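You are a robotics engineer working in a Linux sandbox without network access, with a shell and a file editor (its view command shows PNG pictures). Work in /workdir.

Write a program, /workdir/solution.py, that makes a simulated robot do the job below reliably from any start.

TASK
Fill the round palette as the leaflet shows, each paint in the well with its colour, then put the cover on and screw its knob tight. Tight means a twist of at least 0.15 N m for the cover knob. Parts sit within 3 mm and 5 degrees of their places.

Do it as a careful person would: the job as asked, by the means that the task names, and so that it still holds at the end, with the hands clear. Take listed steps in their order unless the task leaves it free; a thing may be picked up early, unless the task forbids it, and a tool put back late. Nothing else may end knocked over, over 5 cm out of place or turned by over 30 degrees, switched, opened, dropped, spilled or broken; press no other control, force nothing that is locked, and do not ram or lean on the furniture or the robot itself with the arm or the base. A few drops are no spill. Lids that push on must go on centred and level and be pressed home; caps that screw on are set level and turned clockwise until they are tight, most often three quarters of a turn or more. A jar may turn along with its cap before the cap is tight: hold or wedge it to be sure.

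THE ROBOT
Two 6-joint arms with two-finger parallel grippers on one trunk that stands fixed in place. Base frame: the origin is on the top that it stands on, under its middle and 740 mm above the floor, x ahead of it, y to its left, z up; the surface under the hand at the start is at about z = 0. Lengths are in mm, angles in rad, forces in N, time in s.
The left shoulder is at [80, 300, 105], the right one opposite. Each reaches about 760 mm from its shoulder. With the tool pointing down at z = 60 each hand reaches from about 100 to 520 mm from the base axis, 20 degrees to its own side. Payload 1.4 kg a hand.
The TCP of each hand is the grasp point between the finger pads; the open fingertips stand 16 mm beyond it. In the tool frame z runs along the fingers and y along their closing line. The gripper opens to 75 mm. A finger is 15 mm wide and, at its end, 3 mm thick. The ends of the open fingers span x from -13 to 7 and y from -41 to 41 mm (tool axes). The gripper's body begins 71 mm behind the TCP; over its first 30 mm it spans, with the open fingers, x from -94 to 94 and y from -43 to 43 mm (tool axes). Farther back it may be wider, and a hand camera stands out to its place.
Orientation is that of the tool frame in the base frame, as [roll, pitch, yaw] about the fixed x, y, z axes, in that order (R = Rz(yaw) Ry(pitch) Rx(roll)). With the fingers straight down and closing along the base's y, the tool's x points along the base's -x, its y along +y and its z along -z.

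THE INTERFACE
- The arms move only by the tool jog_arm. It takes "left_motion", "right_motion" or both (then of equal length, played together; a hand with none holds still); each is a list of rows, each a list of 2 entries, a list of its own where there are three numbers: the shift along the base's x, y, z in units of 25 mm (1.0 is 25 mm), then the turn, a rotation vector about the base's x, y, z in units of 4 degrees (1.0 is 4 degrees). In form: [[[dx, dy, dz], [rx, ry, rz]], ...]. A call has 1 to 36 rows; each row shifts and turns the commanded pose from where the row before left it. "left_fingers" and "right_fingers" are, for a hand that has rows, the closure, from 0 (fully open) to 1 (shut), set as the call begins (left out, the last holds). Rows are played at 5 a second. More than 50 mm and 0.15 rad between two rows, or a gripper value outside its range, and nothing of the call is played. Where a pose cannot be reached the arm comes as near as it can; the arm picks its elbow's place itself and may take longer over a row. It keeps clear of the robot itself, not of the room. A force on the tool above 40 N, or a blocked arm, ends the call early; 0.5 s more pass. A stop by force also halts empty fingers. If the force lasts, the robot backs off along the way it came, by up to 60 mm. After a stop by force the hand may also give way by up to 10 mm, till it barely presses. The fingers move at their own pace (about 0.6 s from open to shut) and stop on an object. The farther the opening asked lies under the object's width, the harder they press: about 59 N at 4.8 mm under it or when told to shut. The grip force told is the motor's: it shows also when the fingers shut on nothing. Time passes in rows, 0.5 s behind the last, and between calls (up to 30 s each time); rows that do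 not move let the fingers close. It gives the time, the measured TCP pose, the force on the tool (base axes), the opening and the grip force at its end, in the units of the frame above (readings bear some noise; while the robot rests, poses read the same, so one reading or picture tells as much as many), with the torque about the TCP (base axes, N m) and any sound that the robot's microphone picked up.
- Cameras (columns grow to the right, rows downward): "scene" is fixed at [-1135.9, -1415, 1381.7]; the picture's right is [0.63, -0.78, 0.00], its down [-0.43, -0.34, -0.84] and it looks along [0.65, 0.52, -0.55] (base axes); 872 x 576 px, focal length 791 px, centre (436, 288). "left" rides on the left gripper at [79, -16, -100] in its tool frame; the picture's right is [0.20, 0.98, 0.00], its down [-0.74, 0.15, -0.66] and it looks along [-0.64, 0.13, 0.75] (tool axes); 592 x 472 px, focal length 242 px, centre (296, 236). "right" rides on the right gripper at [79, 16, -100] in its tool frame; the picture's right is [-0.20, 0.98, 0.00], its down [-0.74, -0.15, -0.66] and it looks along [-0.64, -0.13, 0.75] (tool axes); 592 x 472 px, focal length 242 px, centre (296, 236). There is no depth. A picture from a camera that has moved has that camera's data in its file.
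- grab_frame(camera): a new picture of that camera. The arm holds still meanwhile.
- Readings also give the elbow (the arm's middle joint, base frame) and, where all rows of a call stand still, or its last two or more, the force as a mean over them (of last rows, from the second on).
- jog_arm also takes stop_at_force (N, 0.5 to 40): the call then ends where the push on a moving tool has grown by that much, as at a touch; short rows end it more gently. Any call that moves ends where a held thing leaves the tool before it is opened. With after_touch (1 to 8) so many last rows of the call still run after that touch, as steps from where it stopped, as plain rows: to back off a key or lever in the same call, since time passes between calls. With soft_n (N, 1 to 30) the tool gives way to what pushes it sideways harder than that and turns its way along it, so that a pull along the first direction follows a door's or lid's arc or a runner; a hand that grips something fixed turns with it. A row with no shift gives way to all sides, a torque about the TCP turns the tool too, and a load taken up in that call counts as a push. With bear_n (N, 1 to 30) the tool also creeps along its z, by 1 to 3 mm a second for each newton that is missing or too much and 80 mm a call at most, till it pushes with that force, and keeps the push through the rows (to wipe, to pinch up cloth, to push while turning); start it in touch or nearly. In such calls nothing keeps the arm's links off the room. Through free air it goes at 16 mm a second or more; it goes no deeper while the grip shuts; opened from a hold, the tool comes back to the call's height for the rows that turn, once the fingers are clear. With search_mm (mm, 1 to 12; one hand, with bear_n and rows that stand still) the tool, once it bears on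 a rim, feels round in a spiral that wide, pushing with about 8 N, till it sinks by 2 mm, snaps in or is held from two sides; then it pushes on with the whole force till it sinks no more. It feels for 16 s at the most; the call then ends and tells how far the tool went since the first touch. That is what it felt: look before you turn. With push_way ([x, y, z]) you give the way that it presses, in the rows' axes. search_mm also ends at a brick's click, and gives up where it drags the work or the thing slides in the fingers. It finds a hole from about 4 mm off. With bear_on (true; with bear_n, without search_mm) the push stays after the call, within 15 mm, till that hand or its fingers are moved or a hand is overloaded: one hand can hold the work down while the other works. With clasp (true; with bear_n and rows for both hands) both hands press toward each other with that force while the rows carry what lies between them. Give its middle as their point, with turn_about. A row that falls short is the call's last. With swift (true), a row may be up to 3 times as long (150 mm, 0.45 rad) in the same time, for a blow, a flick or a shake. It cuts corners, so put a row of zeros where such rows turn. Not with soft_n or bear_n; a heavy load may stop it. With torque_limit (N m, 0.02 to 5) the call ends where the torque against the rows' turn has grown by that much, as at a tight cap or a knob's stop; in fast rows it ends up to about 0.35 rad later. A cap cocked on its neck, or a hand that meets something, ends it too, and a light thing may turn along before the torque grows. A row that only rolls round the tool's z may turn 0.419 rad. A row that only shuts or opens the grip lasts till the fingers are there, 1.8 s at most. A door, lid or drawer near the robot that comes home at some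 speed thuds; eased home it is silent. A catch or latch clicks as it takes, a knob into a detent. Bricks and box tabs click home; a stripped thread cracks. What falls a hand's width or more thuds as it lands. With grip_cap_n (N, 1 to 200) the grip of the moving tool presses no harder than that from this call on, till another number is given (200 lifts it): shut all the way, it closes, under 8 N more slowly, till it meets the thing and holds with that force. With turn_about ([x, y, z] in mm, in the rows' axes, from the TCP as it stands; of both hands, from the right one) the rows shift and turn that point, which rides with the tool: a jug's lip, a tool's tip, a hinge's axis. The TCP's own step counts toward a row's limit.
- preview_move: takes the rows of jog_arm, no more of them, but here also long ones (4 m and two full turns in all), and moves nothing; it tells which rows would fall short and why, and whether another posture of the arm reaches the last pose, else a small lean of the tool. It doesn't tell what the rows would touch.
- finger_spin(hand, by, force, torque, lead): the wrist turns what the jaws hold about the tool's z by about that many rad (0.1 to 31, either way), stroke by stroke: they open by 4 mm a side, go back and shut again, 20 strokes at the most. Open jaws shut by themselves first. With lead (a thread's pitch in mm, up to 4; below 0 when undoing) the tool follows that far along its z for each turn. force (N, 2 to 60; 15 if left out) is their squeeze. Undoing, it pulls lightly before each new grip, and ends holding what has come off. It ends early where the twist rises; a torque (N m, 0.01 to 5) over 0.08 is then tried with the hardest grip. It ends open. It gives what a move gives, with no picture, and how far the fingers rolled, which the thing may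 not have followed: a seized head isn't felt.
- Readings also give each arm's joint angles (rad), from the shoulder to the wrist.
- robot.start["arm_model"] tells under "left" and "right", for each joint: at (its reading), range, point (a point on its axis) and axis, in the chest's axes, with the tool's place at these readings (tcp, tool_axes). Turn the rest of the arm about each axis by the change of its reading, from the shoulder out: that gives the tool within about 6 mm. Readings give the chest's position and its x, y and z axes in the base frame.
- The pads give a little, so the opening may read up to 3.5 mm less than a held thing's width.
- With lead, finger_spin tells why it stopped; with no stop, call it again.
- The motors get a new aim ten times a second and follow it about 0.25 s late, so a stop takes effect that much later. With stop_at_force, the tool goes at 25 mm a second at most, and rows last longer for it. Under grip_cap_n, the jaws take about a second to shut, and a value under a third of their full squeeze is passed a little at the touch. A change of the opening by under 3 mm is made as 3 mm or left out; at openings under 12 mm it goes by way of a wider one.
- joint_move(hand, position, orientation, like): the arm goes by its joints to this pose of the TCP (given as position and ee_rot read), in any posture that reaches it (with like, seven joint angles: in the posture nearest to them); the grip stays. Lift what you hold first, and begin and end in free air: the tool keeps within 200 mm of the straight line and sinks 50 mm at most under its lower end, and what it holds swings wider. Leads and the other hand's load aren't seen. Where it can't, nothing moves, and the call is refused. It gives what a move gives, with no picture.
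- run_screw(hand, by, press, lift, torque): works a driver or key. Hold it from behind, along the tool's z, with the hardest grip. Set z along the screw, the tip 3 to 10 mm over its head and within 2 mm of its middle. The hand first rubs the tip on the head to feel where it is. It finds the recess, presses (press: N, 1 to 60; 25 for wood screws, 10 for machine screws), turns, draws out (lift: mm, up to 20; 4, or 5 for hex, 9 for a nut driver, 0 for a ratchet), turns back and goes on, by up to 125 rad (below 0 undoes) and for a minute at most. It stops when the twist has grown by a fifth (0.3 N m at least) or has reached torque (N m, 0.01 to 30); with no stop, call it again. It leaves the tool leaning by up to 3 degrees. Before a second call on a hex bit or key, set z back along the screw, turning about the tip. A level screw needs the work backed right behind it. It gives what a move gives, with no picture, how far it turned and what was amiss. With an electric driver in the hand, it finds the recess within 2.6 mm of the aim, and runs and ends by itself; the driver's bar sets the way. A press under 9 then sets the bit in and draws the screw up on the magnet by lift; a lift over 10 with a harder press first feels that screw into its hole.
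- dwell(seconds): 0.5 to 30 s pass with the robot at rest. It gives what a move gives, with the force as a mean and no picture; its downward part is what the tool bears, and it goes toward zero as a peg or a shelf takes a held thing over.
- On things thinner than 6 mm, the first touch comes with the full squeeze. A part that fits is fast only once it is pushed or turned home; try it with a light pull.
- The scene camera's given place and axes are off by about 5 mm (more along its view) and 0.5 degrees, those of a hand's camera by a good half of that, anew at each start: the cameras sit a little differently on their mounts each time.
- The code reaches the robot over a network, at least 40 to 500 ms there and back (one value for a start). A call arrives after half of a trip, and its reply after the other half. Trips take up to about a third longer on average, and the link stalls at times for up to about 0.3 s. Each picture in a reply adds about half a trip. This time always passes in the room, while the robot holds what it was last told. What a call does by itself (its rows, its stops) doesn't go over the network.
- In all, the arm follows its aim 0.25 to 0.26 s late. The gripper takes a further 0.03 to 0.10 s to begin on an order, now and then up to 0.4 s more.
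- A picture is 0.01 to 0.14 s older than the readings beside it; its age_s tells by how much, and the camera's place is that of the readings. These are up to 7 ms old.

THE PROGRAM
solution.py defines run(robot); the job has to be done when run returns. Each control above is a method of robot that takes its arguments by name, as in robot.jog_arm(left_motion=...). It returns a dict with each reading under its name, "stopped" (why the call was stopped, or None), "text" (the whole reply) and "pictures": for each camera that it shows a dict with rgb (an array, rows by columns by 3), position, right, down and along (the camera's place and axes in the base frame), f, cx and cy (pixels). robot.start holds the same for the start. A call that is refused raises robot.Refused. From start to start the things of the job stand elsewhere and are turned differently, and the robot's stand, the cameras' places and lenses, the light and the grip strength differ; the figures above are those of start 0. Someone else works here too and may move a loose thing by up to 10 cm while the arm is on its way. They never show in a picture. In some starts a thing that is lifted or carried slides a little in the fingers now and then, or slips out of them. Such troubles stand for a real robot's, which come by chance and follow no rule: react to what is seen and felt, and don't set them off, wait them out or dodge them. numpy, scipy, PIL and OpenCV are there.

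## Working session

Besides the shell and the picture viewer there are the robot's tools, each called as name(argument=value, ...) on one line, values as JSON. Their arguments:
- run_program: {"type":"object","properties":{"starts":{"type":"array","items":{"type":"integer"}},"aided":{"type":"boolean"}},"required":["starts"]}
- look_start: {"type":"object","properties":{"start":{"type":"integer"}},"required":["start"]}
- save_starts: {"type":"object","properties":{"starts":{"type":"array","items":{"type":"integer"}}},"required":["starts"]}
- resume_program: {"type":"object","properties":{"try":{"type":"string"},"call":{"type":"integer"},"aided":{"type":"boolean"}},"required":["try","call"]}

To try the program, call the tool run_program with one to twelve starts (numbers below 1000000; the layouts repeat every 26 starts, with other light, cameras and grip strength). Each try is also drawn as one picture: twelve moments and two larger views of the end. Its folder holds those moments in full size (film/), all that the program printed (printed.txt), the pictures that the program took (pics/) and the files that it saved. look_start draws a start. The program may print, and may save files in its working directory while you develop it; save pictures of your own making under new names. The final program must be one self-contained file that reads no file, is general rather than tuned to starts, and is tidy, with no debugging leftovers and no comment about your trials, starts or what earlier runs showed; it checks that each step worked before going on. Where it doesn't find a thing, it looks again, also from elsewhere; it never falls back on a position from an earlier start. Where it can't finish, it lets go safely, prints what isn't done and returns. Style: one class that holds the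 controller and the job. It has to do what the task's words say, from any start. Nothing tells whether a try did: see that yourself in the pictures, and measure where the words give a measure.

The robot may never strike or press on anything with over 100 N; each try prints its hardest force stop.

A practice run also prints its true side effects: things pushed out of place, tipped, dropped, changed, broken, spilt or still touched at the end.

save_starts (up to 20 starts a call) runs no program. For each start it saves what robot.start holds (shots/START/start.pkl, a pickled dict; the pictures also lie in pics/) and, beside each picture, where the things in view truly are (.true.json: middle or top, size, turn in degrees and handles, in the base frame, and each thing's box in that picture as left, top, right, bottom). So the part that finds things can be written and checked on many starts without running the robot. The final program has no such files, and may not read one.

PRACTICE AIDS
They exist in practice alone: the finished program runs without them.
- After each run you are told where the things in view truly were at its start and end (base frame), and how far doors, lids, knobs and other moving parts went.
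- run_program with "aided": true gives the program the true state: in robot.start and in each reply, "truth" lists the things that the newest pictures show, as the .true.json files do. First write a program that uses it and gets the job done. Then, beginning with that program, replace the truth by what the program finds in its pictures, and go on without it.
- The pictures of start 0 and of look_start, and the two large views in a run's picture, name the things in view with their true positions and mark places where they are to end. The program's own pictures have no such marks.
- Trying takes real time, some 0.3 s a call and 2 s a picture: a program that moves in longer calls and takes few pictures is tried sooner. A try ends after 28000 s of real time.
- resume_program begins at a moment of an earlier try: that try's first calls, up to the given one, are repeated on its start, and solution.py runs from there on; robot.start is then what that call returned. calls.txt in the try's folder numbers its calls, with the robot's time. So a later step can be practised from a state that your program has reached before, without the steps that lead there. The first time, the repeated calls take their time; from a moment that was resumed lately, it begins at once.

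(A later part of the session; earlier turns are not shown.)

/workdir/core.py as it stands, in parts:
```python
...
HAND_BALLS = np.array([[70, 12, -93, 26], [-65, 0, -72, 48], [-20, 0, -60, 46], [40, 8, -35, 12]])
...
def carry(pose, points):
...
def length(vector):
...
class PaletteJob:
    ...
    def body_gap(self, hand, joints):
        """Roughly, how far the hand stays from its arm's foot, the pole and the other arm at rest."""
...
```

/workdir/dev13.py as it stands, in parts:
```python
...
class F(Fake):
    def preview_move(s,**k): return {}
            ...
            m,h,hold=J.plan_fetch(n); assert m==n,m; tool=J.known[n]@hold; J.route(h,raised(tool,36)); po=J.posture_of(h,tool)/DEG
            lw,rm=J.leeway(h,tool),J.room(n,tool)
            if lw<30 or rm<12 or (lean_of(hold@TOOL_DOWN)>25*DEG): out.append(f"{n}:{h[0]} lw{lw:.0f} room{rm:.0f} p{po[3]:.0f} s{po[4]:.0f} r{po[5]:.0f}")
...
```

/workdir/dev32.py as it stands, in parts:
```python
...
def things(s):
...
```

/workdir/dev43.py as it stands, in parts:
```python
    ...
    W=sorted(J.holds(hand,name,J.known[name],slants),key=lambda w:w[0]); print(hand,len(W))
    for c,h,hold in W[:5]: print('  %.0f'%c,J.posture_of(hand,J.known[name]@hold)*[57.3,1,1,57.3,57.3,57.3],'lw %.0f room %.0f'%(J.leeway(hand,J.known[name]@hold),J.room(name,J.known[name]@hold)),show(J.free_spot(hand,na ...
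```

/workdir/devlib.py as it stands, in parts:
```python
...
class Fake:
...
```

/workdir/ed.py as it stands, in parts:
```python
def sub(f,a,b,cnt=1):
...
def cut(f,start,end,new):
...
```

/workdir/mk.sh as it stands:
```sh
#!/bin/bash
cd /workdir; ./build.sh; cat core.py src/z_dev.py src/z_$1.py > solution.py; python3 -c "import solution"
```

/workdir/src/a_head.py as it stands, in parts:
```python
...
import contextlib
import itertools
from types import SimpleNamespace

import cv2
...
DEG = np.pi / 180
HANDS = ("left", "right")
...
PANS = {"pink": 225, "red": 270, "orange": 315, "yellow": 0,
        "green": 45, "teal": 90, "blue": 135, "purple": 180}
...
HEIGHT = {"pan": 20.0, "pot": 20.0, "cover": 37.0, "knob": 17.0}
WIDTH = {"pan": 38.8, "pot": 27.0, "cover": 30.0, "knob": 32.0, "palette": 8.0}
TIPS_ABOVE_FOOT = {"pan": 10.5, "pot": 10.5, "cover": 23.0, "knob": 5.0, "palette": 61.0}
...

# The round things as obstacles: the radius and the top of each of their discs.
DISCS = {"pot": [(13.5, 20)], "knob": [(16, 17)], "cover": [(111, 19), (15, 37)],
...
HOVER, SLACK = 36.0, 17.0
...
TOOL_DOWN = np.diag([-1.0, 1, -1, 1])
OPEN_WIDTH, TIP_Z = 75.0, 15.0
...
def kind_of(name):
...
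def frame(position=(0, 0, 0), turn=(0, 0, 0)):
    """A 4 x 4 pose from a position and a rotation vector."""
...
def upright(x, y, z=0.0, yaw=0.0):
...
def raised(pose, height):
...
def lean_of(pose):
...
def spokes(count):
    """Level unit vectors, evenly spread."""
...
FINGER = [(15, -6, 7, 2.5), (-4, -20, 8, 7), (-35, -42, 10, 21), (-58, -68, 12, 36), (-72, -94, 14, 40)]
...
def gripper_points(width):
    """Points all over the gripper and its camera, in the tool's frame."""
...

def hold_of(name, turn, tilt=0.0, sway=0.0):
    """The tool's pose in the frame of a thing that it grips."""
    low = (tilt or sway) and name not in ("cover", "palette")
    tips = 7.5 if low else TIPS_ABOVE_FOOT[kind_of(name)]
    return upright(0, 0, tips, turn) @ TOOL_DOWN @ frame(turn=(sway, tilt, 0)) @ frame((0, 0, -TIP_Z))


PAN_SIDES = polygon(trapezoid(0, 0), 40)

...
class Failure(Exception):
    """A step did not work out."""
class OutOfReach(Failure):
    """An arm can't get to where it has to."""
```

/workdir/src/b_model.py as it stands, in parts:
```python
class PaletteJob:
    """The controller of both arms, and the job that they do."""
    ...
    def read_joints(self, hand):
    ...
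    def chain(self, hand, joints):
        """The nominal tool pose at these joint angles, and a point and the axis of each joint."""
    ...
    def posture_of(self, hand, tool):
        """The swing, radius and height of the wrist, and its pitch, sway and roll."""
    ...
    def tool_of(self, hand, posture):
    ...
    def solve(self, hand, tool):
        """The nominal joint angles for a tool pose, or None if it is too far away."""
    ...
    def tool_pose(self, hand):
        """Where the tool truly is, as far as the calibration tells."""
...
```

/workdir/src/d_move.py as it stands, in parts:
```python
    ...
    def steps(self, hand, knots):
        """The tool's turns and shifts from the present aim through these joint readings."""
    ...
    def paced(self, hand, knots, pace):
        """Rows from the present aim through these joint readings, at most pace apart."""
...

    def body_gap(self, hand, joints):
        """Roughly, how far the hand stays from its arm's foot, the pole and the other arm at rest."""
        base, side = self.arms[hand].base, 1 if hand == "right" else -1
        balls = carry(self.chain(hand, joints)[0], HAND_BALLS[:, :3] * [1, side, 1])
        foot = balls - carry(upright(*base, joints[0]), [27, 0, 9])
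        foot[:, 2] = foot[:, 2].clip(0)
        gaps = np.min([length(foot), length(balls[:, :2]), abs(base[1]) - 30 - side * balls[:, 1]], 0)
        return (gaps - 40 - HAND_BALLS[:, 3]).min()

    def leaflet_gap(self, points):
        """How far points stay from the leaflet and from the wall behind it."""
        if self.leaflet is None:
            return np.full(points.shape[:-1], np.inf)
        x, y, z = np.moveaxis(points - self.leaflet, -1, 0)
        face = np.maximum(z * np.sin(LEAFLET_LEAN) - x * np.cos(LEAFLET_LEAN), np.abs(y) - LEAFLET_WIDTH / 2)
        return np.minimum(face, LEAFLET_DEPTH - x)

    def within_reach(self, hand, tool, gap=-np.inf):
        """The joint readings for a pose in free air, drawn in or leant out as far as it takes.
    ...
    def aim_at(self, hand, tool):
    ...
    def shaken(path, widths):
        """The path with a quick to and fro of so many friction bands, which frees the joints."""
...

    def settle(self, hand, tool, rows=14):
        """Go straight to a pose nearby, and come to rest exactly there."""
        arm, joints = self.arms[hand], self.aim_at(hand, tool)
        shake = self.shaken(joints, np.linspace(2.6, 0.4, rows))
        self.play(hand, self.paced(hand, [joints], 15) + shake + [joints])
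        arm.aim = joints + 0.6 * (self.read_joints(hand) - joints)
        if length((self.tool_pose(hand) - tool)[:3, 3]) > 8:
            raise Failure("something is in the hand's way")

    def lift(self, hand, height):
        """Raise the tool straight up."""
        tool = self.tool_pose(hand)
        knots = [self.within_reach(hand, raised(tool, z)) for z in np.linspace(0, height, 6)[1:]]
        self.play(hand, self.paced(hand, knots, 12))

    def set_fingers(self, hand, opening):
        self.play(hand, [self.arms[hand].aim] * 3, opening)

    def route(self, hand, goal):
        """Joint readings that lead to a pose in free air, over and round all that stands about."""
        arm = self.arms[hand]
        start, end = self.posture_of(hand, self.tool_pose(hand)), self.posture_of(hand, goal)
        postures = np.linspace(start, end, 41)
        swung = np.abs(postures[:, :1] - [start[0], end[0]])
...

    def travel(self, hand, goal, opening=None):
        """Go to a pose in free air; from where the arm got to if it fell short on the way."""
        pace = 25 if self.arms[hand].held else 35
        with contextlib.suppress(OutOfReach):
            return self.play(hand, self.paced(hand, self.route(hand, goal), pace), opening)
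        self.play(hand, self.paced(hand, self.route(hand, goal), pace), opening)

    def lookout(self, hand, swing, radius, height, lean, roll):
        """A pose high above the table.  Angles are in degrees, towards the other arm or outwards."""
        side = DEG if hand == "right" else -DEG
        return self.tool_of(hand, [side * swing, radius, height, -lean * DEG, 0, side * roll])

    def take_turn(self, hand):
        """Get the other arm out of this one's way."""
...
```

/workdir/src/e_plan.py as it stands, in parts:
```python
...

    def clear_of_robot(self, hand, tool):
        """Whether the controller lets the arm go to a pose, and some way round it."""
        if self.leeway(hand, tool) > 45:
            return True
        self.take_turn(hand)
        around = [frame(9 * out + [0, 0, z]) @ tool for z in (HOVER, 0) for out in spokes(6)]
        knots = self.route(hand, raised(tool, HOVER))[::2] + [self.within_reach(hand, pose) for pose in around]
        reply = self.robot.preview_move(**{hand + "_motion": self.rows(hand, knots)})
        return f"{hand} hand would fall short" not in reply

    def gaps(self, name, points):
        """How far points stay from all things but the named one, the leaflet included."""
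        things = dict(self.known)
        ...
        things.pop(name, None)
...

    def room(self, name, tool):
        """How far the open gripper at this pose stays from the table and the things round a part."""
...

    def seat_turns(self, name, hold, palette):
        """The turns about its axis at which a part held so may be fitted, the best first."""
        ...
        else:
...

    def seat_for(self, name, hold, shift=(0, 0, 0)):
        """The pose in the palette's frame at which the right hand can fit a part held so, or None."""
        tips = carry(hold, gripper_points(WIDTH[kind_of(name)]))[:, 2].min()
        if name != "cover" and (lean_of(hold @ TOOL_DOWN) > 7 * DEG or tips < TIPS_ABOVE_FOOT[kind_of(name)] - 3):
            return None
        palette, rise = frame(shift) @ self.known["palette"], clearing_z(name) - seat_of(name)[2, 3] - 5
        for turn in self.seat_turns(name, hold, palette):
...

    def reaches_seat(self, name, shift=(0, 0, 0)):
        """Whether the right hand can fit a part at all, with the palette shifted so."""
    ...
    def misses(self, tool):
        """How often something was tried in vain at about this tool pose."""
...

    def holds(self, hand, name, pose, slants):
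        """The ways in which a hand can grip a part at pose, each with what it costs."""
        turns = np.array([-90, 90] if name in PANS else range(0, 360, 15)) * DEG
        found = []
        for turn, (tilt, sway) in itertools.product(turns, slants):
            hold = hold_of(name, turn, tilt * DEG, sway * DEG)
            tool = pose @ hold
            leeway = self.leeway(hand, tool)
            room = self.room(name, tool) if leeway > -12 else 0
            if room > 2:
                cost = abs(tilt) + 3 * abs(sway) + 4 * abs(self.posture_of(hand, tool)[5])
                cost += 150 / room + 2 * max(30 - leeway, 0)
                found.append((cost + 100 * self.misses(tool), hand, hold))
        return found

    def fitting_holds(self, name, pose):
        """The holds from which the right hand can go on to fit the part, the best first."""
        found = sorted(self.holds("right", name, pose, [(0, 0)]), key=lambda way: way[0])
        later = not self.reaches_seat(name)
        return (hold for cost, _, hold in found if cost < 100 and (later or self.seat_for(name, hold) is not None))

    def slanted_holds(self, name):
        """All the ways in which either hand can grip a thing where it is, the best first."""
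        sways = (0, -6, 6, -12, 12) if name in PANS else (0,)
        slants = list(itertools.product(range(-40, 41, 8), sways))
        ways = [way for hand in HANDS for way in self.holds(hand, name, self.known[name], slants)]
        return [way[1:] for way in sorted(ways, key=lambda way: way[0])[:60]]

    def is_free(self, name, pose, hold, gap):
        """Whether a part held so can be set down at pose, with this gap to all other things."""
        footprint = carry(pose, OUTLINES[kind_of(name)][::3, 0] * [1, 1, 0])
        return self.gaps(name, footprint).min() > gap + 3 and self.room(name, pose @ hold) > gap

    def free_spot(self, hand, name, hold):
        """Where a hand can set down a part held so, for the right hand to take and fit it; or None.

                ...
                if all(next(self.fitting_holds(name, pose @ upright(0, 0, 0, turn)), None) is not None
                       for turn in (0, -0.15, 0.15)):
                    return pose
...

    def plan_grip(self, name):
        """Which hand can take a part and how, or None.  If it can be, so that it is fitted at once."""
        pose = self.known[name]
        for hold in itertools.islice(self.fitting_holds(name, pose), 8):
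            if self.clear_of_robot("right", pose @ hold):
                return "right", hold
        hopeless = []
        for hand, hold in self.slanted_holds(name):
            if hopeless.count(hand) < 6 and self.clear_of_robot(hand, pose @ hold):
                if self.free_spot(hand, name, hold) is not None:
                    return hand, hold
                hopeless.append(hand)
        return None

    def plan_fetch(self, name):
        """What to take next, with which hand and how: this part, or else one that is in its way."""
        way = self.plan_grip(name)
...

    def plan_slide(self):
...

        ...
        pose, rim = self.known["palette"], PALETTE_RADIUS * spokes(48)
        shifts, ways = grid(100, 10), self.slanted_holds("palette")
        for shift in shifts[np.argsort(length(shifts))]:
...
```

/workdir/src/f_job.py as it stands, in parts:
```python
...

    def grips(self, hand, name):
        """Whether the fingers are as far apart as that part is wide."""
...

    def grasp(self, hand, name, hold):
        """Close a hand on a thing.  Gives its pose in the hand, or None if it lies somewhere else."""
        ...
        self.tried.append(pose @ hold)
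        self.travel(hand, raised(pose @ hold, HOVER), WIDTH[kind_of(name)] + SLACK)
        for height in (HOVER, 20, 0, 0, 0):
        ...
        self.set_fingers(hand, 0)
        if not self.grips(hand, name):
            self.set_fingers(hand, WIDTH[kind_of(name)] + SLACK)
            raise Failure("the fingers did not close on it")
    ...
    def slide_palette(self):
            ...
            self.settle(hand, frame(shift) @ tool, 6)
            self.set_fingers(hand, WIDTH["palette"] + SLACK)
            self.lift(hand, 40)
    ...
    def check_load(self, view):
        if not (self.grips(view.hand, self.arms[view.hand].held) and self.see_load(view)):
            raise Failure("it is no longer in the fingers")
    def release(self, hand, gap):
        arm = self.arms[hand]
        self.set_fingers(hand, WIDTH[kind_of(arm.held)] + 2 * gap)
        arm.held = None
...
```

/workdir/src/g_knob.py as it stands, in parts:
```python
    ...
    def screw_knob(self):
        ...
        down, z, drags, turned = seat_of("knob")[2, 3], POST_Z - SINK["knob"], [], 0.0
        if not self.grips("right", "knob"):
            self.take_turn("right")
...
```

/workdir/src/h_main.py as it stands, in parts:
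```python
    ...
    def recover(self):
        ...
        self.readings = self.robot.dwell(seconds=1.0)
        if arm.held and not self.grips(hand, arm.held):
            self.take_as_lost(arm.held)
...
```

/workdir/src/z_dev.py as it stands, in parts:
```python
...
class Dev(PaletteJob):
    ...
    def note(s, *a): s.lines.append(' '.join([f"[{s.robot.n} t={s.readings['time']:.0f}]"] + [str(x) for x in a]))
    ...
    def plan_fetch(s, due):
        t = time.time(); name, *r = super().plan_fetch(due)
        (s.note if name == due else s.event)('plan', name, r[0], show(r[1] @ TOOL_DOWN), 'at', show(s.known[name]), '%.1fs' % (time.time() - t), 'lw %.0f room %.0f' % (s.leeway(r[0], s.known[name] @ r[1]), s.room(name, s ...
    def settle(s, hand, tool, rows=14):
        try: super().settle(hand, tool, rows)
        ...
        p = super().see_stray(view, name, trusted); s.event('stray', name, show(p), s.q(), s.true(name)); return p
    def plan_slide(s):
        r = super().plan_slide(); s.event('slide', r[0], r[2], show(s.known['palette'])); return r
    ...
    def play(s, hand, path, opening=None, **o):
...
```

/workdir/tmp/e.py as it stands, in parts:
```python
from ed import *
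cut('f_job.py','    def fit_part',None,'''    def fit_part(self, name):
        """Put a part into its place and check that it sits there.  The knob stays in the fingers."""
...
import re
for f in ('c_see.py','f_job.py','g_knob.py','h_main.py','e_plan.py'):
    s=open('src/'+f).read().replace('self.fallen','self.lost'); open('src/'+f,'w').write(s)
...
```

```bash
cd /workdir && for s in 31 34 49; do echo == $s; grep -E '!!|plan|survey' runs/018_start$s/notes.txt | cut -c1-200 | head -14; done; python3 - <<'E'
import pickle,re
for s in (31,34):
    st,log,views=pickle.load(open(f'runs/018_start{s}/log.pkl','rb'))
    k=0
    for n,name,kw,r in log:
        if name=='preview_move':
            k+=1
            if k<14:
                h='left' if 'left_motion' in kw else 'right'
                print(s,n,h,len(kw[h+'_motion']),r.get(h+' hand would fall short'))
    print([r['text'] for n,name,kw,r in log if name=='preview_move'][0])
E
```

```text
== 31
[0 t=0] survey ['palette', 'black', 'grey', 'brown', 'pink', 'red', 'yellow', 'green', 'teal', 'blue', 'purple', 'knob']
[27 t=38] plan black right [ 3.05 -5.28 21.2 ] yaw -60.0 lean 24.0 at [ 154.82 -314.58    0.  ] yaw -9.1 lean 0.0 4.7s lw 21 room 12
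[41 t=61] plan black right [ 0.   0.  25.5] yaw -60.0 lean 0.0 at [ 200. -460.    0.] yaw 15.0 lean 0.0 0.1s lw 55 room 20
[970 t=297] !! recover grey ([61.0, -174.0, 10.0], -73.0, 0)
[975 t=303] !! recovered [  53.16 -174.78    0.  ] yaw -1.7 lean 0.0 ([61.0, -174.0, 10.0], -73.0, 0)
[1887 t=507] !! recover grey ([61.0, -174.0, 10.0], -73.0, 0)
[1892 t=512] !! recovered [  53.16 -174.78    0.  ] yaw -1.7 lean 0.0 ([61.0, -174.0, 10.0], -73.0, 0)
[2801 t=711] !! recover grey ([61.0, -174.0, 10.0], -73.0, 0)
[2806 t=716] !! recovered [  53.16 -174.78    0.  ] yaw -1.7 lean 0.0 ([61.0, -174.0, 10.0], -73.0, 0)
[3764 t=957] !! recover grey ([61.0, -174.0, 10.0], -73.0, 0)
[3769 t=962] !! recovered [  53.16 -174.78    0.  ] yaw -1.7 lean 0.0 ([61.0, -174.0, 10.0], -73.0, 0)
== 34
[0 t=0] survey ['palette', 'black', 'grey', 'brown', 'pink', 'red', 'yellow', 'green', 'teal', 'blue', 'purple', 'cover', 'knob']
[24 t=56] plan black right [ 0.   0.  25.5] yaw 165.0 lean 0.0 at [  46.75 -151.82    0.  ] yaw -0.1 lean 0.0 2.0s lw 45 room 16
[42 t=90] plan grey right [ 0.   0.  25.5] yaw 30.0 lean 0.0 at [ 73.86 -98.16   0.  ] yaw -0.0 lean 0.0 0.4s lw 33 room 20
[60 t=121] plan brown right [ 0.   0.  25.5] yaw 90.0 lean 0.0 at [ -39.31 -243.37    0.  ] yaw -0.4 lean 0.0 0.3s lw 17 room 20
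[75 t=152] !! gauge brown rot [-0.08  0.01 -0.03] pos [ 0.86  0.14 -1.03] ([222.0, -46.0, 31.0], 0.0, 1)
[82 t=165] plan pink left [ 0.   0.  25.5] yaw 90.0 lean 0.0 at [253.14 309.85   0.  ] yaw -12.7 lean 0.0 0.2s lw 80 room 16
[99 t=200] plan pink right [ 0.   0.  25.5] yaw -90.0 lean 0.0 at [180. 120.   0.] yaw -150.0 lean 0.0 1.5s lw -2 room 20
[116 t=232] plan red left [ 0.   0.  25.5] yaw -90.0 lean 0.0 at [266.35 121.74   0.  ] yaw -4.6 lean 0.0 0.2s lw 133 room 11
[133 t=263] plan red right [ 0.   0.  25.5] yaw 90.0 lean 0.0 at [180. 120.   0.] yaw 30.0 lean 0.0 1.2s lw -1 room 20
[150 t=297] plan orange left [ 0.    2.09 22.35] yaw 90.0 lean 8.0 at [408.13 210.28   0.  ] yaw 9.4 lean 0.0 0.2s lw 215 room 9
[169 t=331] plan orange right [ 0.   0.  25.5] yaw 90.0 lean 0.0 at [180. 120.   0.] yaw -120.0 lean 0.0 1.2s lw 34 room 20
[188 t=367] !! gauge orange rot [ 0.02 -0.    0.03] pos [-0.08 -0.02  0.08] ([295.0, -102.0, 30.0], -49.0, 1)
[298 t=384] !! recover yellow ([129.0, 218.0, 10.0], 15.0, 0)
[303 t=416] !! recovered [137.7  217.72   0.  ] yaw 13.8 lean 0.0 ([129.0, 218.0, 10.0], 15.0, 0)
== 49
[0 t=0] survey ['black', 'grey', 'brown', 'red', 'yellow', 'green', 'teal', 'blue', 'purple', 'cover', 'knob']
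[61 t=49] plan black right [ 8.35 -4.82 18.99] yaw -30.0 lean 40.0 at [ 138.06 -331.85    0.  ] yaw -7.1 lean 0.0 10.8s lw 12 room 3
[77 t=86] !! play right the right arm fell short [165.5, -20.6, 22.0] 25.4
[77 t=86] !! recover black ([184.0, -38.0, 10.0], 98.0, 0)
[79 t=88] !! play right the right arm fell short [165.6, -20.6, 22.1] 25.4
[79 t=88] !! recover black ([184.0, -38.0, 10.0], 98.0, 1)
[81 t=91] !! play right the right arm fell short [165.6, -20.6, 22.1] 25.4
[81 t=91] !! recover black ([184.0, -38.0, 10.0], 98.0, 1)
[83 t=94] !! play right the right arm fell short [165.6, -20.6, 22.1] 25.4
[83 t=94] !! recover black ([184.0, -38.0, 10.0], 98.0, 1)
[85 t=96] !! play right the right arm fell short [165.8, -21.5, 28.8] 25.4
31 20 right 33 row 24 (row 24: the arm would meet the robot's body; short by 9.0 mm and 0.0 rad; another posture of the arm reaches the last pose)
31 21 right 33 row 20, 21, 25, 30 (row 20: the arm would meet the robot's body; short by 7.0 mm and 0.017 rad; no clear posture reaches the last pose from here; it does with the tool turned by [-0.209, 0.157, 0.0] rad about the base axes)
31 22 right 33 row 20, 21, 24, 30 (row 20: the arm would meet the robot's body; short by 6.0 mm and 0.017 rad; no clear posture reaches the last pose from here; it does with the tool turned by [-0.087, 0.244, 0.0] rad about the base axes)
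31 23 right 33 row 20, 21, 24, 25, 31 (row 20: the arm would meet the robot's body; short by 17.0 mm and 0.052 rad; no clear posture reaches the last pose from here; it does with the tool turned by [-0.471, 0.209, -0.017] rad about the base axes)
31 24 right 33 row 20, 21, 24, 25, 30, 31 (row 20: the arm would meet the robot's body; short by 18.0 mm and 0.07 rad; no clear posture reaches the last pose from here; it does with the tool turned by [-0.052, 0.524, 0.0] rad about the base axes)
31 25 right 33 row 20, 21, 24, 25, 30, 31 (row 20: the arm would meet the robot's body; short by 18.0 mm and 0.07 rad; no clear posture reaches the last pose from here; it does with the tool turned by [-0.314, 0.419, 0.0] rad about the base axes)
31 26 right 33 row 19, 20, 21, 24, 25, 29, 30, 31 (row 19: the arm would meet the robot's body; short by 4.0 mm and 0.07 rad; no clear posture reaches the last pose from here; it does with the tool turned by [0.087, 0.524, 0.0] rad about the base axes)
31 27 right 33 None
31 59 right 33 row 21, 26, 27, 32, 33 (row 21: the arm would meet the robot's body; short by 8.0 mm and 0.0 rad; no clear posture reaches the last pose from here)
31 60 right 33 row 21, 26, 27, 28, 33 (row 21: the arm would meet the robot's body; short by 9.0 mm and 0.0 rad; no clear posture reaches the last pose from here)
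31 61 right 33 row 21, 22, 26, 27, 28 (row 21: the arm would meet the robot's body; short by 10.0 mm and 0.035 rad; no clear posture reaches the last pose from here)
31 62 right 33 row 21, 22, 26, 27, 28 (row 21: the arm would meet the robot's body; short by 9.0 mm and 0.017 rad; no clear posture reaches the last pose from here)
31 63 right 33 row 21, 27, 28 (row 21: the arm would meet the robot's body; short by 10.0 mm and 0.035 rad; no clear posture reaches the last pose from here)
right hand would fall short: row 24 (row 24: the arm would meet the robot's body; short by 9.0 mm and 0.0 rad; another posture of the arm reaches the last pose)
34 24 right 33 row 32 (row 32: the arm would meet the robot's body; short by 7.0 mm and 0.0 rad; no clear posture reaches the last pose from here; it does with the tool turned by [-0.175, -0.192, -0.017] rad about the base axes)
34 42 right 33 None
34 60 right 33 None
34 99 right 33 None
34 133 right 33 None
34 169 right 33 None
34 197 left 33 row 21, 24, 25, 31 (row 21: the arm would meet the robot's body; short by 4.0 mm and 0.017 rad; another posture of the arm reaches the last pose)
34 198 left 33 row 24, 25 (row 24: the arm would meet the robot's body; short by 7.0 mm and 0.0 rad; another posture of the arm reaches the last pose)
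34 199 left 33 row 24, 31 (row 24: the arm would meet the robot's body; short by 6.0 mm and 0.0 rad; another posture of the arm reaches the last pose)
34 200 left 33 row 21, 24, 25 (row 21: the arm would meet the robot's body; short by 5.0 mm and 0.017 rad; another posture of the arm reaches the last pose)
34 201 left 33 row 30, 31 (row 30: the arm would meet the robot's body; short by 5.0 mm and 0.0 rad; another posture of the arm reaches the last pose)
34 202 left 33 row 24, 25, 31 (row 24: the arm would meet the robot's body; short by 7.0 mm and 0.0 rad; another posture of the arm reaches the last pose)
34 203 left 33 row 30, 31 (row 30: the arm would meet the robot's body; short by 6.0 mm and 0.0 rad; another posture of the arm reaches the last pose)
right hand would fall short: row 32 (row 32: the arm would meet the robot's body; short by 7.0 mm and 0.0 rad; no clear posture reaches the last pose from here; it does with the tool turned by [-0.175, -0.192, -0.017] rad about the base axes)
```

```bash
cd /workdir && cat > dev46.py <<'E'
import re
from devlib import *
J=PaletteJob(Fake(pickle.load(open('shots/0/start.pkl','rb'))))
out=pickle.load(open('runs/016_start0/rays.pkl','rb'))
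for h,P,r in out[-90:-45]:
    if not r: print(h,(P[0]*[57.3,1,1,57.3,57.3,57.3]),'free'); continue
    k=int(re.search(r'\d+',r).group())-1
    j=J.solve(h,J.tool_of(h,P[k])); tool,pts,ax=J.chain(h,j)
    fore=np.linspace(pts[2],pts[3],10)
    balls=carry(tool,HAND_BALLS[:,:3])
    print(h,P[k]*[57.3,1,1,57.3,57.3,57.3],'gap %.0f'%J.body_gap(h,j),'fore %.0f j4 %.0f j5 %.0f'%(length(fore[:,:2]).min(),length(pts[3,:2]),length(pts[4,:2])),length(balls[:,:2]),'z4 %.0f'%pts[3,2], 'body' in r)
st,log,views=pickle.load(open('runs/018_start49/log.pkl','rb'))
for n,name,kw,r in log:
    if n in(77,85):
        J.readings=r; j=J.read_joints('right'); tool,pts,ax=J.chain('right',j); fore=np.linspace(pts[2],pts[3],10)
        print(J.posture_of('right',tool)*[57.3,1,1,57.3,57.3,57.3],'gap %.0f'%J.body_gap('right',j),'fore %.0f j4 %.0f j5 %.0f'%(length(fore[:,:2]).min(),length(pts[3,:2]),length(pts[4,:2])),length(carry(tool,HAND_BALLS[:,:3])[:,:2]),pts[2:5])
        print(r['text'])
E
python3 dev46.py; grep -E 'plan (grey|black)' runs/017_start31/notes.txt; grep -E 'plan yellow' runs/017_start34/notes.txt
```

```text
left [ -45.    190.     81.4     0.      0.   -112.01] free
left [-45.  190.   81.4   0.    0.  -56. ] free
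left [-45.  190.   81.4   0.    0.    0. ] gap -16 fore 255 j4 255 j5 255 [282.64 257.94 254.66 270.26] z4 260 True
left [-45.  190.   81.4   0.    0.   56. ] free
left [-79.29 190.    81.4    0.     0.   112.01] gap -24 fore 148 j4 148 j5 148 [ 62.3  168.32 125.43  77.46] z4 260 True
left [ -85.01  250.     81.4     0.      0.   -112.01] gap -4 fore 96 j4 96 j5 96 [187.4   84.13 113.62 160.89] z4 260 True
left [-90.72 250.    81.4    0.     0.   -56.  ] gap -33 fore 76 j4 76 j5 76 [189.06  55.1   99.63 159.08] z4 260 True
left [-87.86 250.    81.4    0.     0.     0.  ] gap -12 fore 86 j4 86 j5 86 [181.79  76.   100.99 153.62] z4 260 True
left [-82.15 250.    81.4    0.     0.    56.  ] gap 10 fore 108 j4 108 j5 108 [113.49 121.    96.16  99.18] z4 260 True
left [-82.15 250.    81.4    0.     0.   112.01] gap -51 fore 108 j4 108 j5 108 [ 12.29 128.79  83.8   24.69] z4 260 True
left [ -87.86  320.     81.4     0.      0.   -112.01] gap -34 fore 71 j4 75 j5 75 [188.47  53.7   98.55 158.38] z4 260 True
left [-85.01 320.    81.4    0.     0.   -56.  ] gap -10 fore 86 j4 90 j5 90 [189.16  78.36 106.6  160.66] z4 260 True
left [-85.01 320.    81.4    0.     0.     0.  ] gap -0 fore 86 j4 90 j5 90 [131.48  98.07  85.96 110.25] z4 260 True
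left [-76.43 320.    81.4    0.     0.    56.  ] gap -36 fore 129 j4 136 j5 136 [ 51.56 155.85 112.63  64.57] z4 260 True
left [-82.15 320.    81.4    0.     0.   112.01] gap 2 fore 101 j4 105 j5 105 [ 63.25 122.13  87.8   58.35] z4 260 True
left [ -45.    190.    131.4     0.      0.   -112.01] free
left [-45.  190.  131.4   0.    0.  -56. ] free
left [-45.  190.  131.4   0.    0.    0. ] free
left [-45.  190.  131.4   0.    0.   56. ] free
left [-82.15 190.   131.4    0.     0.   112.01] gap -21 fore 141 j4 141 j5 141 [ 68.2  160.69 119.3   77.54] z4 310 True
left [ -96.44  250.    131.4     0.      0.   -112.01] gap -25 fore 61 j4 61 j5 61 [127.23  63.14  66.64 102.18] z4 310 True
left [-96.44 250.   131.4    0.     0.   -56.  ] gap -44 fore 61 j4 61 j5 61 [167.37  44.04  82.34 138.22] z4 310 True
left [-90.72 250.   131.4    0.     0.     0.  ] gap -24 fore 76 j4 76 j5 76 [178.4   63.67  93.61 149.35] z4 310 True
left [-93.58 250.   131.4    0.     0.    56.  ] gap -16 fore 67 j4 67 j5 67 [135.24  71.81  69.99 109.52] z4 310 True
left [-85.01 250.   131.4    0.     0.   112.01] gap -48 fore 96 j4 96 j5 96 [ 27.14 117.35  72.53  20.32] z4 310 True
left [ -93.58  320.    131.4     0.      0.   -112.01] gap -65 fore 43 j4 44 j5 44 [158.92  23.46  68.46 128.72] z4 310 True
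left [-87.86 320.   131.4    0.     0.   -56.  ] gap -24 fore 71 j4 75 j5 75 [175.24  63.67  91.51 146.4 ] z4 310 True
left [-90.72 320.   131.4    0.     0.     0.  ] gap -30 fore 57 j4 59 j5 59 [116.83  69.13  56.46  91.27] z4 310 True
left [-79.29 320.   131.4    0.     0.    56.  ] gap -44 fore 115 j4 120 j5 120 [ 46.1  140.61  97.57  52.52] z4 310 True
left [-85.01 320.   131.4    0.     0.   112.01] gap -13 fore 86 j4 90 j5 90 [ 62.73 106.99  72.79  50.57] z4 310 True
left [ -45.    190.    201.4     0.      0.   -112.01] free
left [-45.  190.  201.4   0.    0.  -56. ] free
left [-45.  190.  201.4   0.    0.    0. ] free
left [-45.  190.  201.4   0.    0.   56. ] free
left [-45.   190.   201.4    0.     0.   112.01] free
left [-105.01  250.    201.4     0.      0.   -112.01] gap -40 fore 59 j4 59 j5 59 [81.5  74.42 46.48 57.59] z4 380 True
left [-102.15  250.    201.4     0.      0.    -56.  ] gap -39 fore 56 j4 56 j5 56 [146.35  49.38  71.12 118.88] z4 380 True
left [-96.44 250.   201.4    0.     0.     0.  ] gap -45 fore 61 j4 61 j5 61 [173.16  42.76  83.11 143.04] z4 380 True
left [-105.01  250.    201.4     0.      0.     56.  ] gap -44 fore 59 j4 59 j5 59 [168.01  43.72  79.41 138.16] z4 380 True
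left [-87.86 250.   201.4    0.     0.   112.01] gap -42 fore 86 j4 86 j5 86 [ 42.19 106.3   62.35  25.51] z4 380 True
left [ -96.44  320.    201.4     0.      0.   -112.01] gap -78 fore 29 j4 30 j5 30 [144.68   9.74  53.94 114.43] z4 380 True
left [-93.58 320.   201.4    0.     0.   -56.  ] gap -51 fore 43 j4 44 j5 44 [147.15  37.11  61.18 117.69] z4 380 True
left [-96.44 320.   201.4    0.     0.     0.  ] gap -58 fore 29 j4 30 j5 30 [105.99  44.48  27.51  76.87] z4 380 True
left [-90.72 320.   201.4    0.     0.    56.  ] gap -49 fore 57 j4 59 j5 59 [62.99 79.89 36.81 35.56] z4 380 True
left [-90.72 320.   201.4    0.     0.   112.01] gap -42 fore 57 j4 59 j5 59 [74.06 76.56 44.15 49.75] z4 380 True
[ 90.29 369.73  16.54  27.43 -30.2   37.58] gap 17 fore 59 j4 119 j5 91 [150.78 104.5  125.39 167.22] [[  59.09 -115.54  311.49]
 [  58.    103.9   187.13]
 [  58.17   69.82  121.44]]
time: 85.9
left_position: [256.8, 330.3, 119.8]
left_ee_rot: [-3.141, -0.023, -2.971]
left_contact_force: [1.4, 0.0, -0.1]
left_moment: [-0.01, -0.01, 0.01]
left_grip_width: 75.1
left_gripper_force: 0.1
left_joint angles: [-0.157, -0.089, 0.0, 1.936, 1.318, 1.569, 0.014]
left_elbow: [57.2, 298.8, 368.2]
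right_position: [165.5, -20.6, 22.0]
right_ee_rot: [-3.047, -0.691, -0.813]
right_contact_force: [1.1, -2.2, 3.2]
right_moment: [0.29, 0.17, -0.16]
right_grip_width: 25.4
right_gripper_force: 52.7
right_joint angles: [1.576, 0.672, 0.0, 1.655, 1.293, 2.098, -0.656]
right_elbow: [59.0, -116.0, 312.0]
right hand out of reach, approached as far as the arm can: row 4 (row 4: the arm would meet the robot's body; short by 3.0 mm and 0.017 rad)
right joints allow a turn about the tool's z of: [1.571, 0.0]
chest position: [0.1, 0.3, 104.9]
chest axes: [[1.0, 0.0, 0.0], [0.0, 1.0, 0.0], [0.0, 0.0, 1.0]]
[ 90.29 370.52  21.4   28.54 -30.3   37.62] gap 16 fore 59 j4 121 j5 92 [150.66 104.31 125.53 167.44] [[  59.11 -115.72  311.64]
 [  58.03  105.96  191.31]
 [  58.2    70.61  126.3 ]]
time: 96.3
left_position: [256.4, 330.2, 120.0]
left_ee_rot: [-3.14, -0.024, -2.971]
left_contact_force: [1.0, -0.3, 0.2]
left_moment: [0.03, -0.04, 0.05]
left_grip_width: 75.1
left_gripper_force: 0.0
left_joint angles: [-0.157, -0.089, 0.0, 1.936, 1.318, 1.569, 0.014]
left_elbow: [55.9, 298.8, 368.0]
right_position: [165.8, -21.5, 28.8]
right_ee_rot: [-3.063, -0.705, -0.801]
right_contact_force: [0.5, 0.3, -1.7]
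right_moment: [0.06, -0.03, -0.06]
right_grip_width: 25.4
right_gripper_force: 53.5
right_joint angles: [1.576, 0.672, 0.0, 1.637, 1.332, 2.1, -0.656]
right_elbow: [59.0, -116.0, 312.0]
right hand out of reach, approached as far as the arm can: row 2 (row 2: the arm would meet the robot's body; short by 6.0 mm and 0.0 rad)
right joints allow a turn about the tool's z of: [1.571, 0.0]
chest position: [0.1, 0.3, 104.9]
chest axes: [[1.0, 0.0, 0.0], [0.0, 1.0, 0.0], [0.0, 0.0, 1.0]]
[26 t=38] plan black left [-4.82  8.35 18.99] yaw -60.0 lean 40.0 at [ 153.13 -315.15    0.  ] yaw -6.5 lean 0.0 3.3s lw 170 room 13
[43 t=56] plan black right [ 3.05 -5.28 21.2 ] yaw -60.0 lean 24.0 at [ 153.13 -315.15    0.  ] yaw -6.5 lean 0.0 3.8s lw 18 room 13
[57 t=79] plan black right [ 0.   0.  25.5] yaw -45.0 lean 0.0 at [ 340. -240.    0.] yaw 30.0 lean 0.0 0.0s lw 147 room 20
```

```bash
cd /workdir && python3 - <<'E'
import pickle,re,collections
c=collections.Counter()
for s in (31,34):
    st,log,views=pickle.load(open(f'runs/018_start{s}/log.pkl','rb'))
    for n,name,kw,r in log:
        if name=='preview_move':
            for k,v in r.items():
                if 'short' in k: c[re.sub(r'\d+','N',v.split('(')[0])]+=1
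for k,v in c.most_common(): print(v,k)
E
cat > e1.py <<'E'
from ed import *
sub('a_head.py','import itertools\n','import itertools\nimport re\n')
sub('a_head.py','''# The round things as obstacles''','''# A pan can also be carried by its two slanted sides, touched about its middle: its width there.
ACROSS_WIDTH = 57.0

# The round things as obstacles''')
cut('a_head.py','def hold_of(','PAN_SIDES','''def width_of(name, hold):
    """How wide a thing is between the fingers, given their pose in its frame or the reverse."""
    return ACROSS_WIDTH if name in PANS and abs(hold[1, 1]) > 0.7 else WIDTH[kind_of(name)]


def opening_for(name, hold):
    return min(width_of(name, hold) + SLACK, OPEN_WIDTH)


def hold_of(name, turn, tilt=0.0, sway=0.0):
    """The tool's pose in the frame of a thing that it grips."""
    low = (tilt or sway) and name not in ("cover", "palette")
    tips = 7.5 if low else TIPS_ABOVE_FOOT[kind_of(name)]
    hold = upright(0, 0, tips, turn) @ TOOL_DOWN @ frame(turn=(sway, tilt, 0)) @ frame((0, 0, -TIP_Z))
    if width_of(name, hold) == ACROSS_WIDTH:
        ends = [[(x, 0, z) for x in (back, front)] for z, back, front, _ in FINGER[:2]]
        edges = carry(hold, np.linspace(*ends, 20).reshape(-1, 3))
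        hold[0, 3] += 1.5 - edges[edges[:, 2] < HEIGHT["pan"], 0].max()
    return hold


''')
# moving
cut('d_move.py','    def body_gap(','    def leaflet_gap','''    def refused(self, hand, knots):
        """At which of these joint readings the controller would keep the arm short."""
        reply = self.robot.preview_move(**{hand + "_motion": self.rows(hand, knots)})
        rows = reply.get(f"{hand} hand would fall short", "").split("(")[0]
        return [int(number) - 1 for number in re.findall(r"\\d+", rows)]

    def body_gap(self, hand, joints):
        """Roughly, how far the arm stays from its own foot, the pole and the other arm at rest."""
        base, side = self.arms[hand].base, 1 if hand == "right" else -1
        tool, points, _ = self.chain(hand, joints)
        balls = carry(tool, HAND_BALLS[:, :3] * [1, side, 1])
        foot = balls - carry(upright(*base, joints[0]), [27, 0, 9])
        foot[:, 2] = foot[:, 2].clip(0)
        gaps = np.min([length(foot), length(balls[:, :2]), abs(base[1]) - 30 - side * balls[:, 1]], 0)
        forearm = np.linspace(points[2], points[3], 8)
        return min((gaps - HAND_BALLS[:, 3]).min(), length(forearm[:, :2]).min() - 35) - 40

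''')
cut('d_move.py','    def settle(','    def set_fingers','''    def settle(self, hand, tool, rows=14):
        """Go straight to a pose nearby and come to rest there, shaking less if there is no room."""
        arm, joints = self.arms[hand], self.aim_at(hand, tool)
        for width in (2.6, 1.2, 0.4):
            shake = self.shaken(joints, np.linspace(width, 0.4, rows))
            with contextlib.suppress(OutOfReach):
                self.play(hand, self.paced(hand, [joints], 15) + shake + [joints])
                arm.aim = joints + 0.6 * (self.read_joints(hand) - joints)
                break
        if length((self.tool_pose(hand) - tool)[:3, 3]) > 8:
            raise Failure("something is in the hand's way")

    def lift(self, hand, height):
        """Raise the tool: straight up, or else at a slant that keeps it off the robot's body."""
        tool = self.tool_pose(hand)
        for slant in np.vstack([np.zeros(3), 0.25 * spokes(8), 0.6 * spokes(8)]):
            knots = [self.within_reach(hand, frame(z * slant + [0, 0, z]) @ tool)
                     for z in np.linspace(0, height, 6)[1:]]
            if min(self.body_gap(hand, joints) for joints in knots) > 45 or not self.refused(hand, knots):
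                return self.play(hand, self.paced(hand, knots, 12))
        raise OutOfReach(f"the {hand} hand can't rise")

''')
cut('d_move.py','    def travel(','    def lookout','''    def travel(self, hand, goal, opening=None):
        """Go to a pose in free air, or nearly; from where the arm got to if it fell short."""
        pace = 25 if self.arms[hand].held else 35
        for _ in range(2):
            route = self.route(hand, goal)
            with contextlib.suppress(OutOfReach):
                return self.play(hand, self.paced(hand, route, pace), opening)
            if length(self.steps(hand, route[-1:])[0] * [150, 150, 150, 1, 1, 1]) < 30:
                return None
        raise OutOfReach(f"the {hand} arm fell short")

''')
# planning
cut('e_plan.py','    def clear_of_robot(','    def gaps(','''    def hindrance(self, hand, tool):
        """How many poses on the way to a grip and round it the controller refuses."""
        if self.leeway(hand, tool) > 45:
            return 0
        self.take_turn(hand)
        way = self.route(hand, raised(tool, HOVER))[::2]
        shifts = np.vstack([[0, 0, 20], [0, 0, 0], 4 * spokes(6), 9 * spokes(6)])
        refused = self.refused(hand, way + [self.within_reach(hand, frame(shift) @ tool) for shift in shifts])
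        return np.inf if {len(way), len(way) + 1} & set(refused) else len(refused)

''')
cut('e_plan.py','    def room(','    def seat_turns','''    def room(self, name, pose, hold):
        """How far the gripper, opened for this hold, stays from the table and the other things."""
        points = carry(pose @ hold, gripper_points(opening_for(name, hold)))
        return min(25.0, points[:, 2].min() + 10, self.gaps(name, points).min())

''')
sub('e_plan.py','''        tips = carry(hold, gripper_points(WIDTH[kind_of(name)]))[:, 2].min()
        if name != "cover" and (lean_of(hold @ TOOL_DOWN) > 7 * DEG or tips < TIPS_ABOVE_FOOT[kind_of(name)] - 3):
            return None
''','''        width = width_of(name, hold)
        low = carry(hold, gripper_points(width))[:, 2].min() < TIPS_ABOVE_FOOT[kind_of(name)] - 3
        if name != "cover" and (low or width == ACROSS_WIDTH or lean_of(hold @ TOOL_DOWN) > 7 * DEG):
            return None
''')
cut('e_plan.py','    def holds(','    def is_free','''    def holds(self, hand, name, pose, slants):
        """The ways in which a hand can grip a part at pose, each with what it costs."""
        found = []
        for turn, (tilt, sway) in itertools.product(range(0, 360, 90 if name in PANS else 15), slants):
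            hold = hold_of(name, turn * DEG, tilt * DEG, sway * DEG)
            tool, across = pose @ hold, width_of(name, hold) == ACROSS_WIDTH
            leeway = -np.inf if across and sway else self.leeway(hand, tool)
            room = self.room(name, pose, hold) if leeway > -12 else 0
            if room > 2:
                cost = abs(tilt) + 3 * abs(sway) + 4 * abs(self.posture_of(hand, tool)[5])
                cost += 150 / room + 2 * max(30 - leeway, 0)
                found.append((cost + 100 * (across + self.misses(tool)), hand, hold))
        return found

    def fitting_holds(self, name, pose):
        """The holds from which the right hand can go on to fit the part, the best first."""
        found = sorted(self.holds("right", name, pose, [(0, 0)]), key=lambda way: way[0])
        later = not self.reaches_seat(name)
        return (hold for cost, _, hold in found if cost < 100 and (later or self.seat_for(name, hold) is not None))

    def slanted_holds(self, name):
        """The ways in which either hand can grip a thing where it is, the best first."""
        sways = (0, -6, 6, -12, 12) if name in PANS else (0,)
        slants = list(itertools.product(range(-40, 41, 8), sways))
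        ways = [way for hand in HANDS for way in self.holds(hand, name, self.known[name], slants)]
        yield from (way[1:] for way in sorted(ways, key=lambda way: way[0])[:60])

''')
sub('e_plan.py','self.room(name, pose @ hold) > gap','self.room(name, pose, hold) > gap')
sub('e_plan.py','''                       for turn in (0, -0.15, 0.15)):''','''                       for turn in (0, -0.15, 0.15)) and not self.hindrance(hand, pose @ hold):''')
cut('e_plan.py','    def plan_grip(','    def plan_fetch','''    def plan_grip(self, name):
        """Which hand can take a part and how, or None.  If it can be, so that it is fitted at once."""
        pose = self.known[name]
        direct = [("right", hold) for hold in itertools.islice(self.fitting_holds(name, pose), 8)]
        best, least, hopeless = None, np.inf, []
        for rank, (hand, hold) in enumerate(itertools.chain(direct, self.slanted_holds(name))):
            cost = np.inf if hopeless.count(hand) > 5 else rank + 8 * self.hindrance(hand, pose @ hold)
            if cost < least and (rank < len(direct) or self.free_spot(hand, name, hold) is not None):
                best, least = (hand, hold), cost
            elif cost < least:
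                hopeless.append(hand)
            if least <= rank + 1:
                break
        return best

''')
sub('e_plan.py','self.slanted_holds("palette")','list(self.slanted_holds("palette"))')
# job
cut('f_job.py','    def grips(','    def grasp','''    def grips(self, hand, width):
        """Whether the fingers are about so far apart."""
        return abs(self.readings[hand + "_grip_width"] - width) < max(5, 0.15 * width)

    def has_load(self, hand):
        return self.grips(hand, width_of(self.arms[hand].held, self.arms[hand].grip))

''')
sub('f_job.py','HOVER), WIDTH[kind_of(name)] + SLACK)','HOVER), opening_for(name, hold))')
sub('f_job.py','''        if not self.grips(hand, name):
            self.set_fingers(hand, WIDTH[kind_of(name)] + SLACK)''','''        if not self.grips(hand, width_of(name, hold)):
            self.set_fingers(hand, opening_for(name, hold))''')
sub('f_job.py','self.set_fingers(hand, WIDTH["palette"] + SLACK)','self.set_fingers(hand, opening_for("palette", hold))')
sub('f_job.py','self.grips(view.hand, self.arms[view.hand].held)','self.has_load(view.hand)')
sub('f_job.py','self.set_fingers(hand, WIDTH[kind_of(arm.held)] + 2 * gap)','self.set_fingers(hand, min(width_of(arm.held, arm.grip) + 2 * gap, OPEN_WIDTH))')
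sub('g_knob.py','self.grips("right", "knob")','self.grips("right", WIDTH["knob"])',2)
sub('h_main.py','not self.grips(hand, arm.held)','not self.has_load(hand)')
sub('z_dev.py','s.room(name, s.known[name] @ r[1])','s.room(name, s.known[name], r[1])')
sub('z_dev.py','    def plan_slide(s):','''    def hindrance(s, hand, tool):
        h = super().hindrance(hand, tool)
        if h: s.note('hindrance', hand, h, s.posture_of(hand, tool) * [57.3, 1, 1, 57.3, 57.3, 57.3])
        return h
    def plan_slide(s):''')
E
PYTHONPATH=. python3 e1.py && sed -i 's/J.room(n,tool)/J.room(n,J.known[n],hold)/' dev13.py && sed -i 's/J.room(name,J.known\[name\]@hold)/J.room(name,J.known[name],hold)/' dev43.py && ./mk.sh full && cat > dev47.py <<'E'
from devlib import *
J=PaletteJob(Fake(pickle.load(open('shots/0/start.pkl','rb'))))
slants=list(itertools.product(range(-40,41,8),(0,-6,6,-12,12)))
for yaw in range(0,181,15):
    out=[]
    for r in range(520,680,10):
        pose=upright(60+r,300,0,yaw*DEG)
        W=J.holds('left','red',pose,slants)
        out.append('n' if any(width_of('red',h)<50 for c,_,h in W) else 'a' if W else '.')
    print(yaw,''.join(out))
E
python3 dev47.py
```

```text
1085 row N, N, N, N, N, N, N, N, N, N, N, N, N 
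748 row N, N, N, N 
478 row N, N, N 
428 row N, N, N, N, N 
359 row N, N, N, N, N, N 
335 row N, N 
288 row N, N, N, N, N, N, N 
283 row N, N, N, N, N, N, N, N 
180 row N, N, N, N, N, N, N, N, N, N, N, N, N, N 
108 row N, N, N, N, N, N, N, N, N, N, N, N, N, N, N 
79 row N, N, N, N, N, N, N, N, N 
48 row N, N, N, N, N, N, N, N, N, N, N, N, N, N, N, N, N, N 
46 row N, N, N, N, N, N, N, N, N, N 
35 row N, N, N, N, N, N, N, N, N, N, N, N 
34 row N, N, N, N, N, N, N, N, N, N, N, N, N, N, N, N, N 
33 row N 
10 row N, N, N, N, N, N, N, N, N, N, N 
0 nnnnaaaaaaaaa...
15 nnnnnnnnaaaaa...
30 nnnnnnnnnnn.....
45 nnnnnnnnnnnnn...
60 nnnnnnnnnnnnnn..
75 nnnnnnnnnnnnnn..
90 nnnnnnnnnnnnn...
105 nnnnnnnnnnnnnn..
120 nnnnnnnnnnnnnn..
135 nnnnnnnnnnnnn...
150 nnnnnnnnnnn.....
165 nnnnnnnnaaa.....
180 nnnnaaaaaaa.....
```

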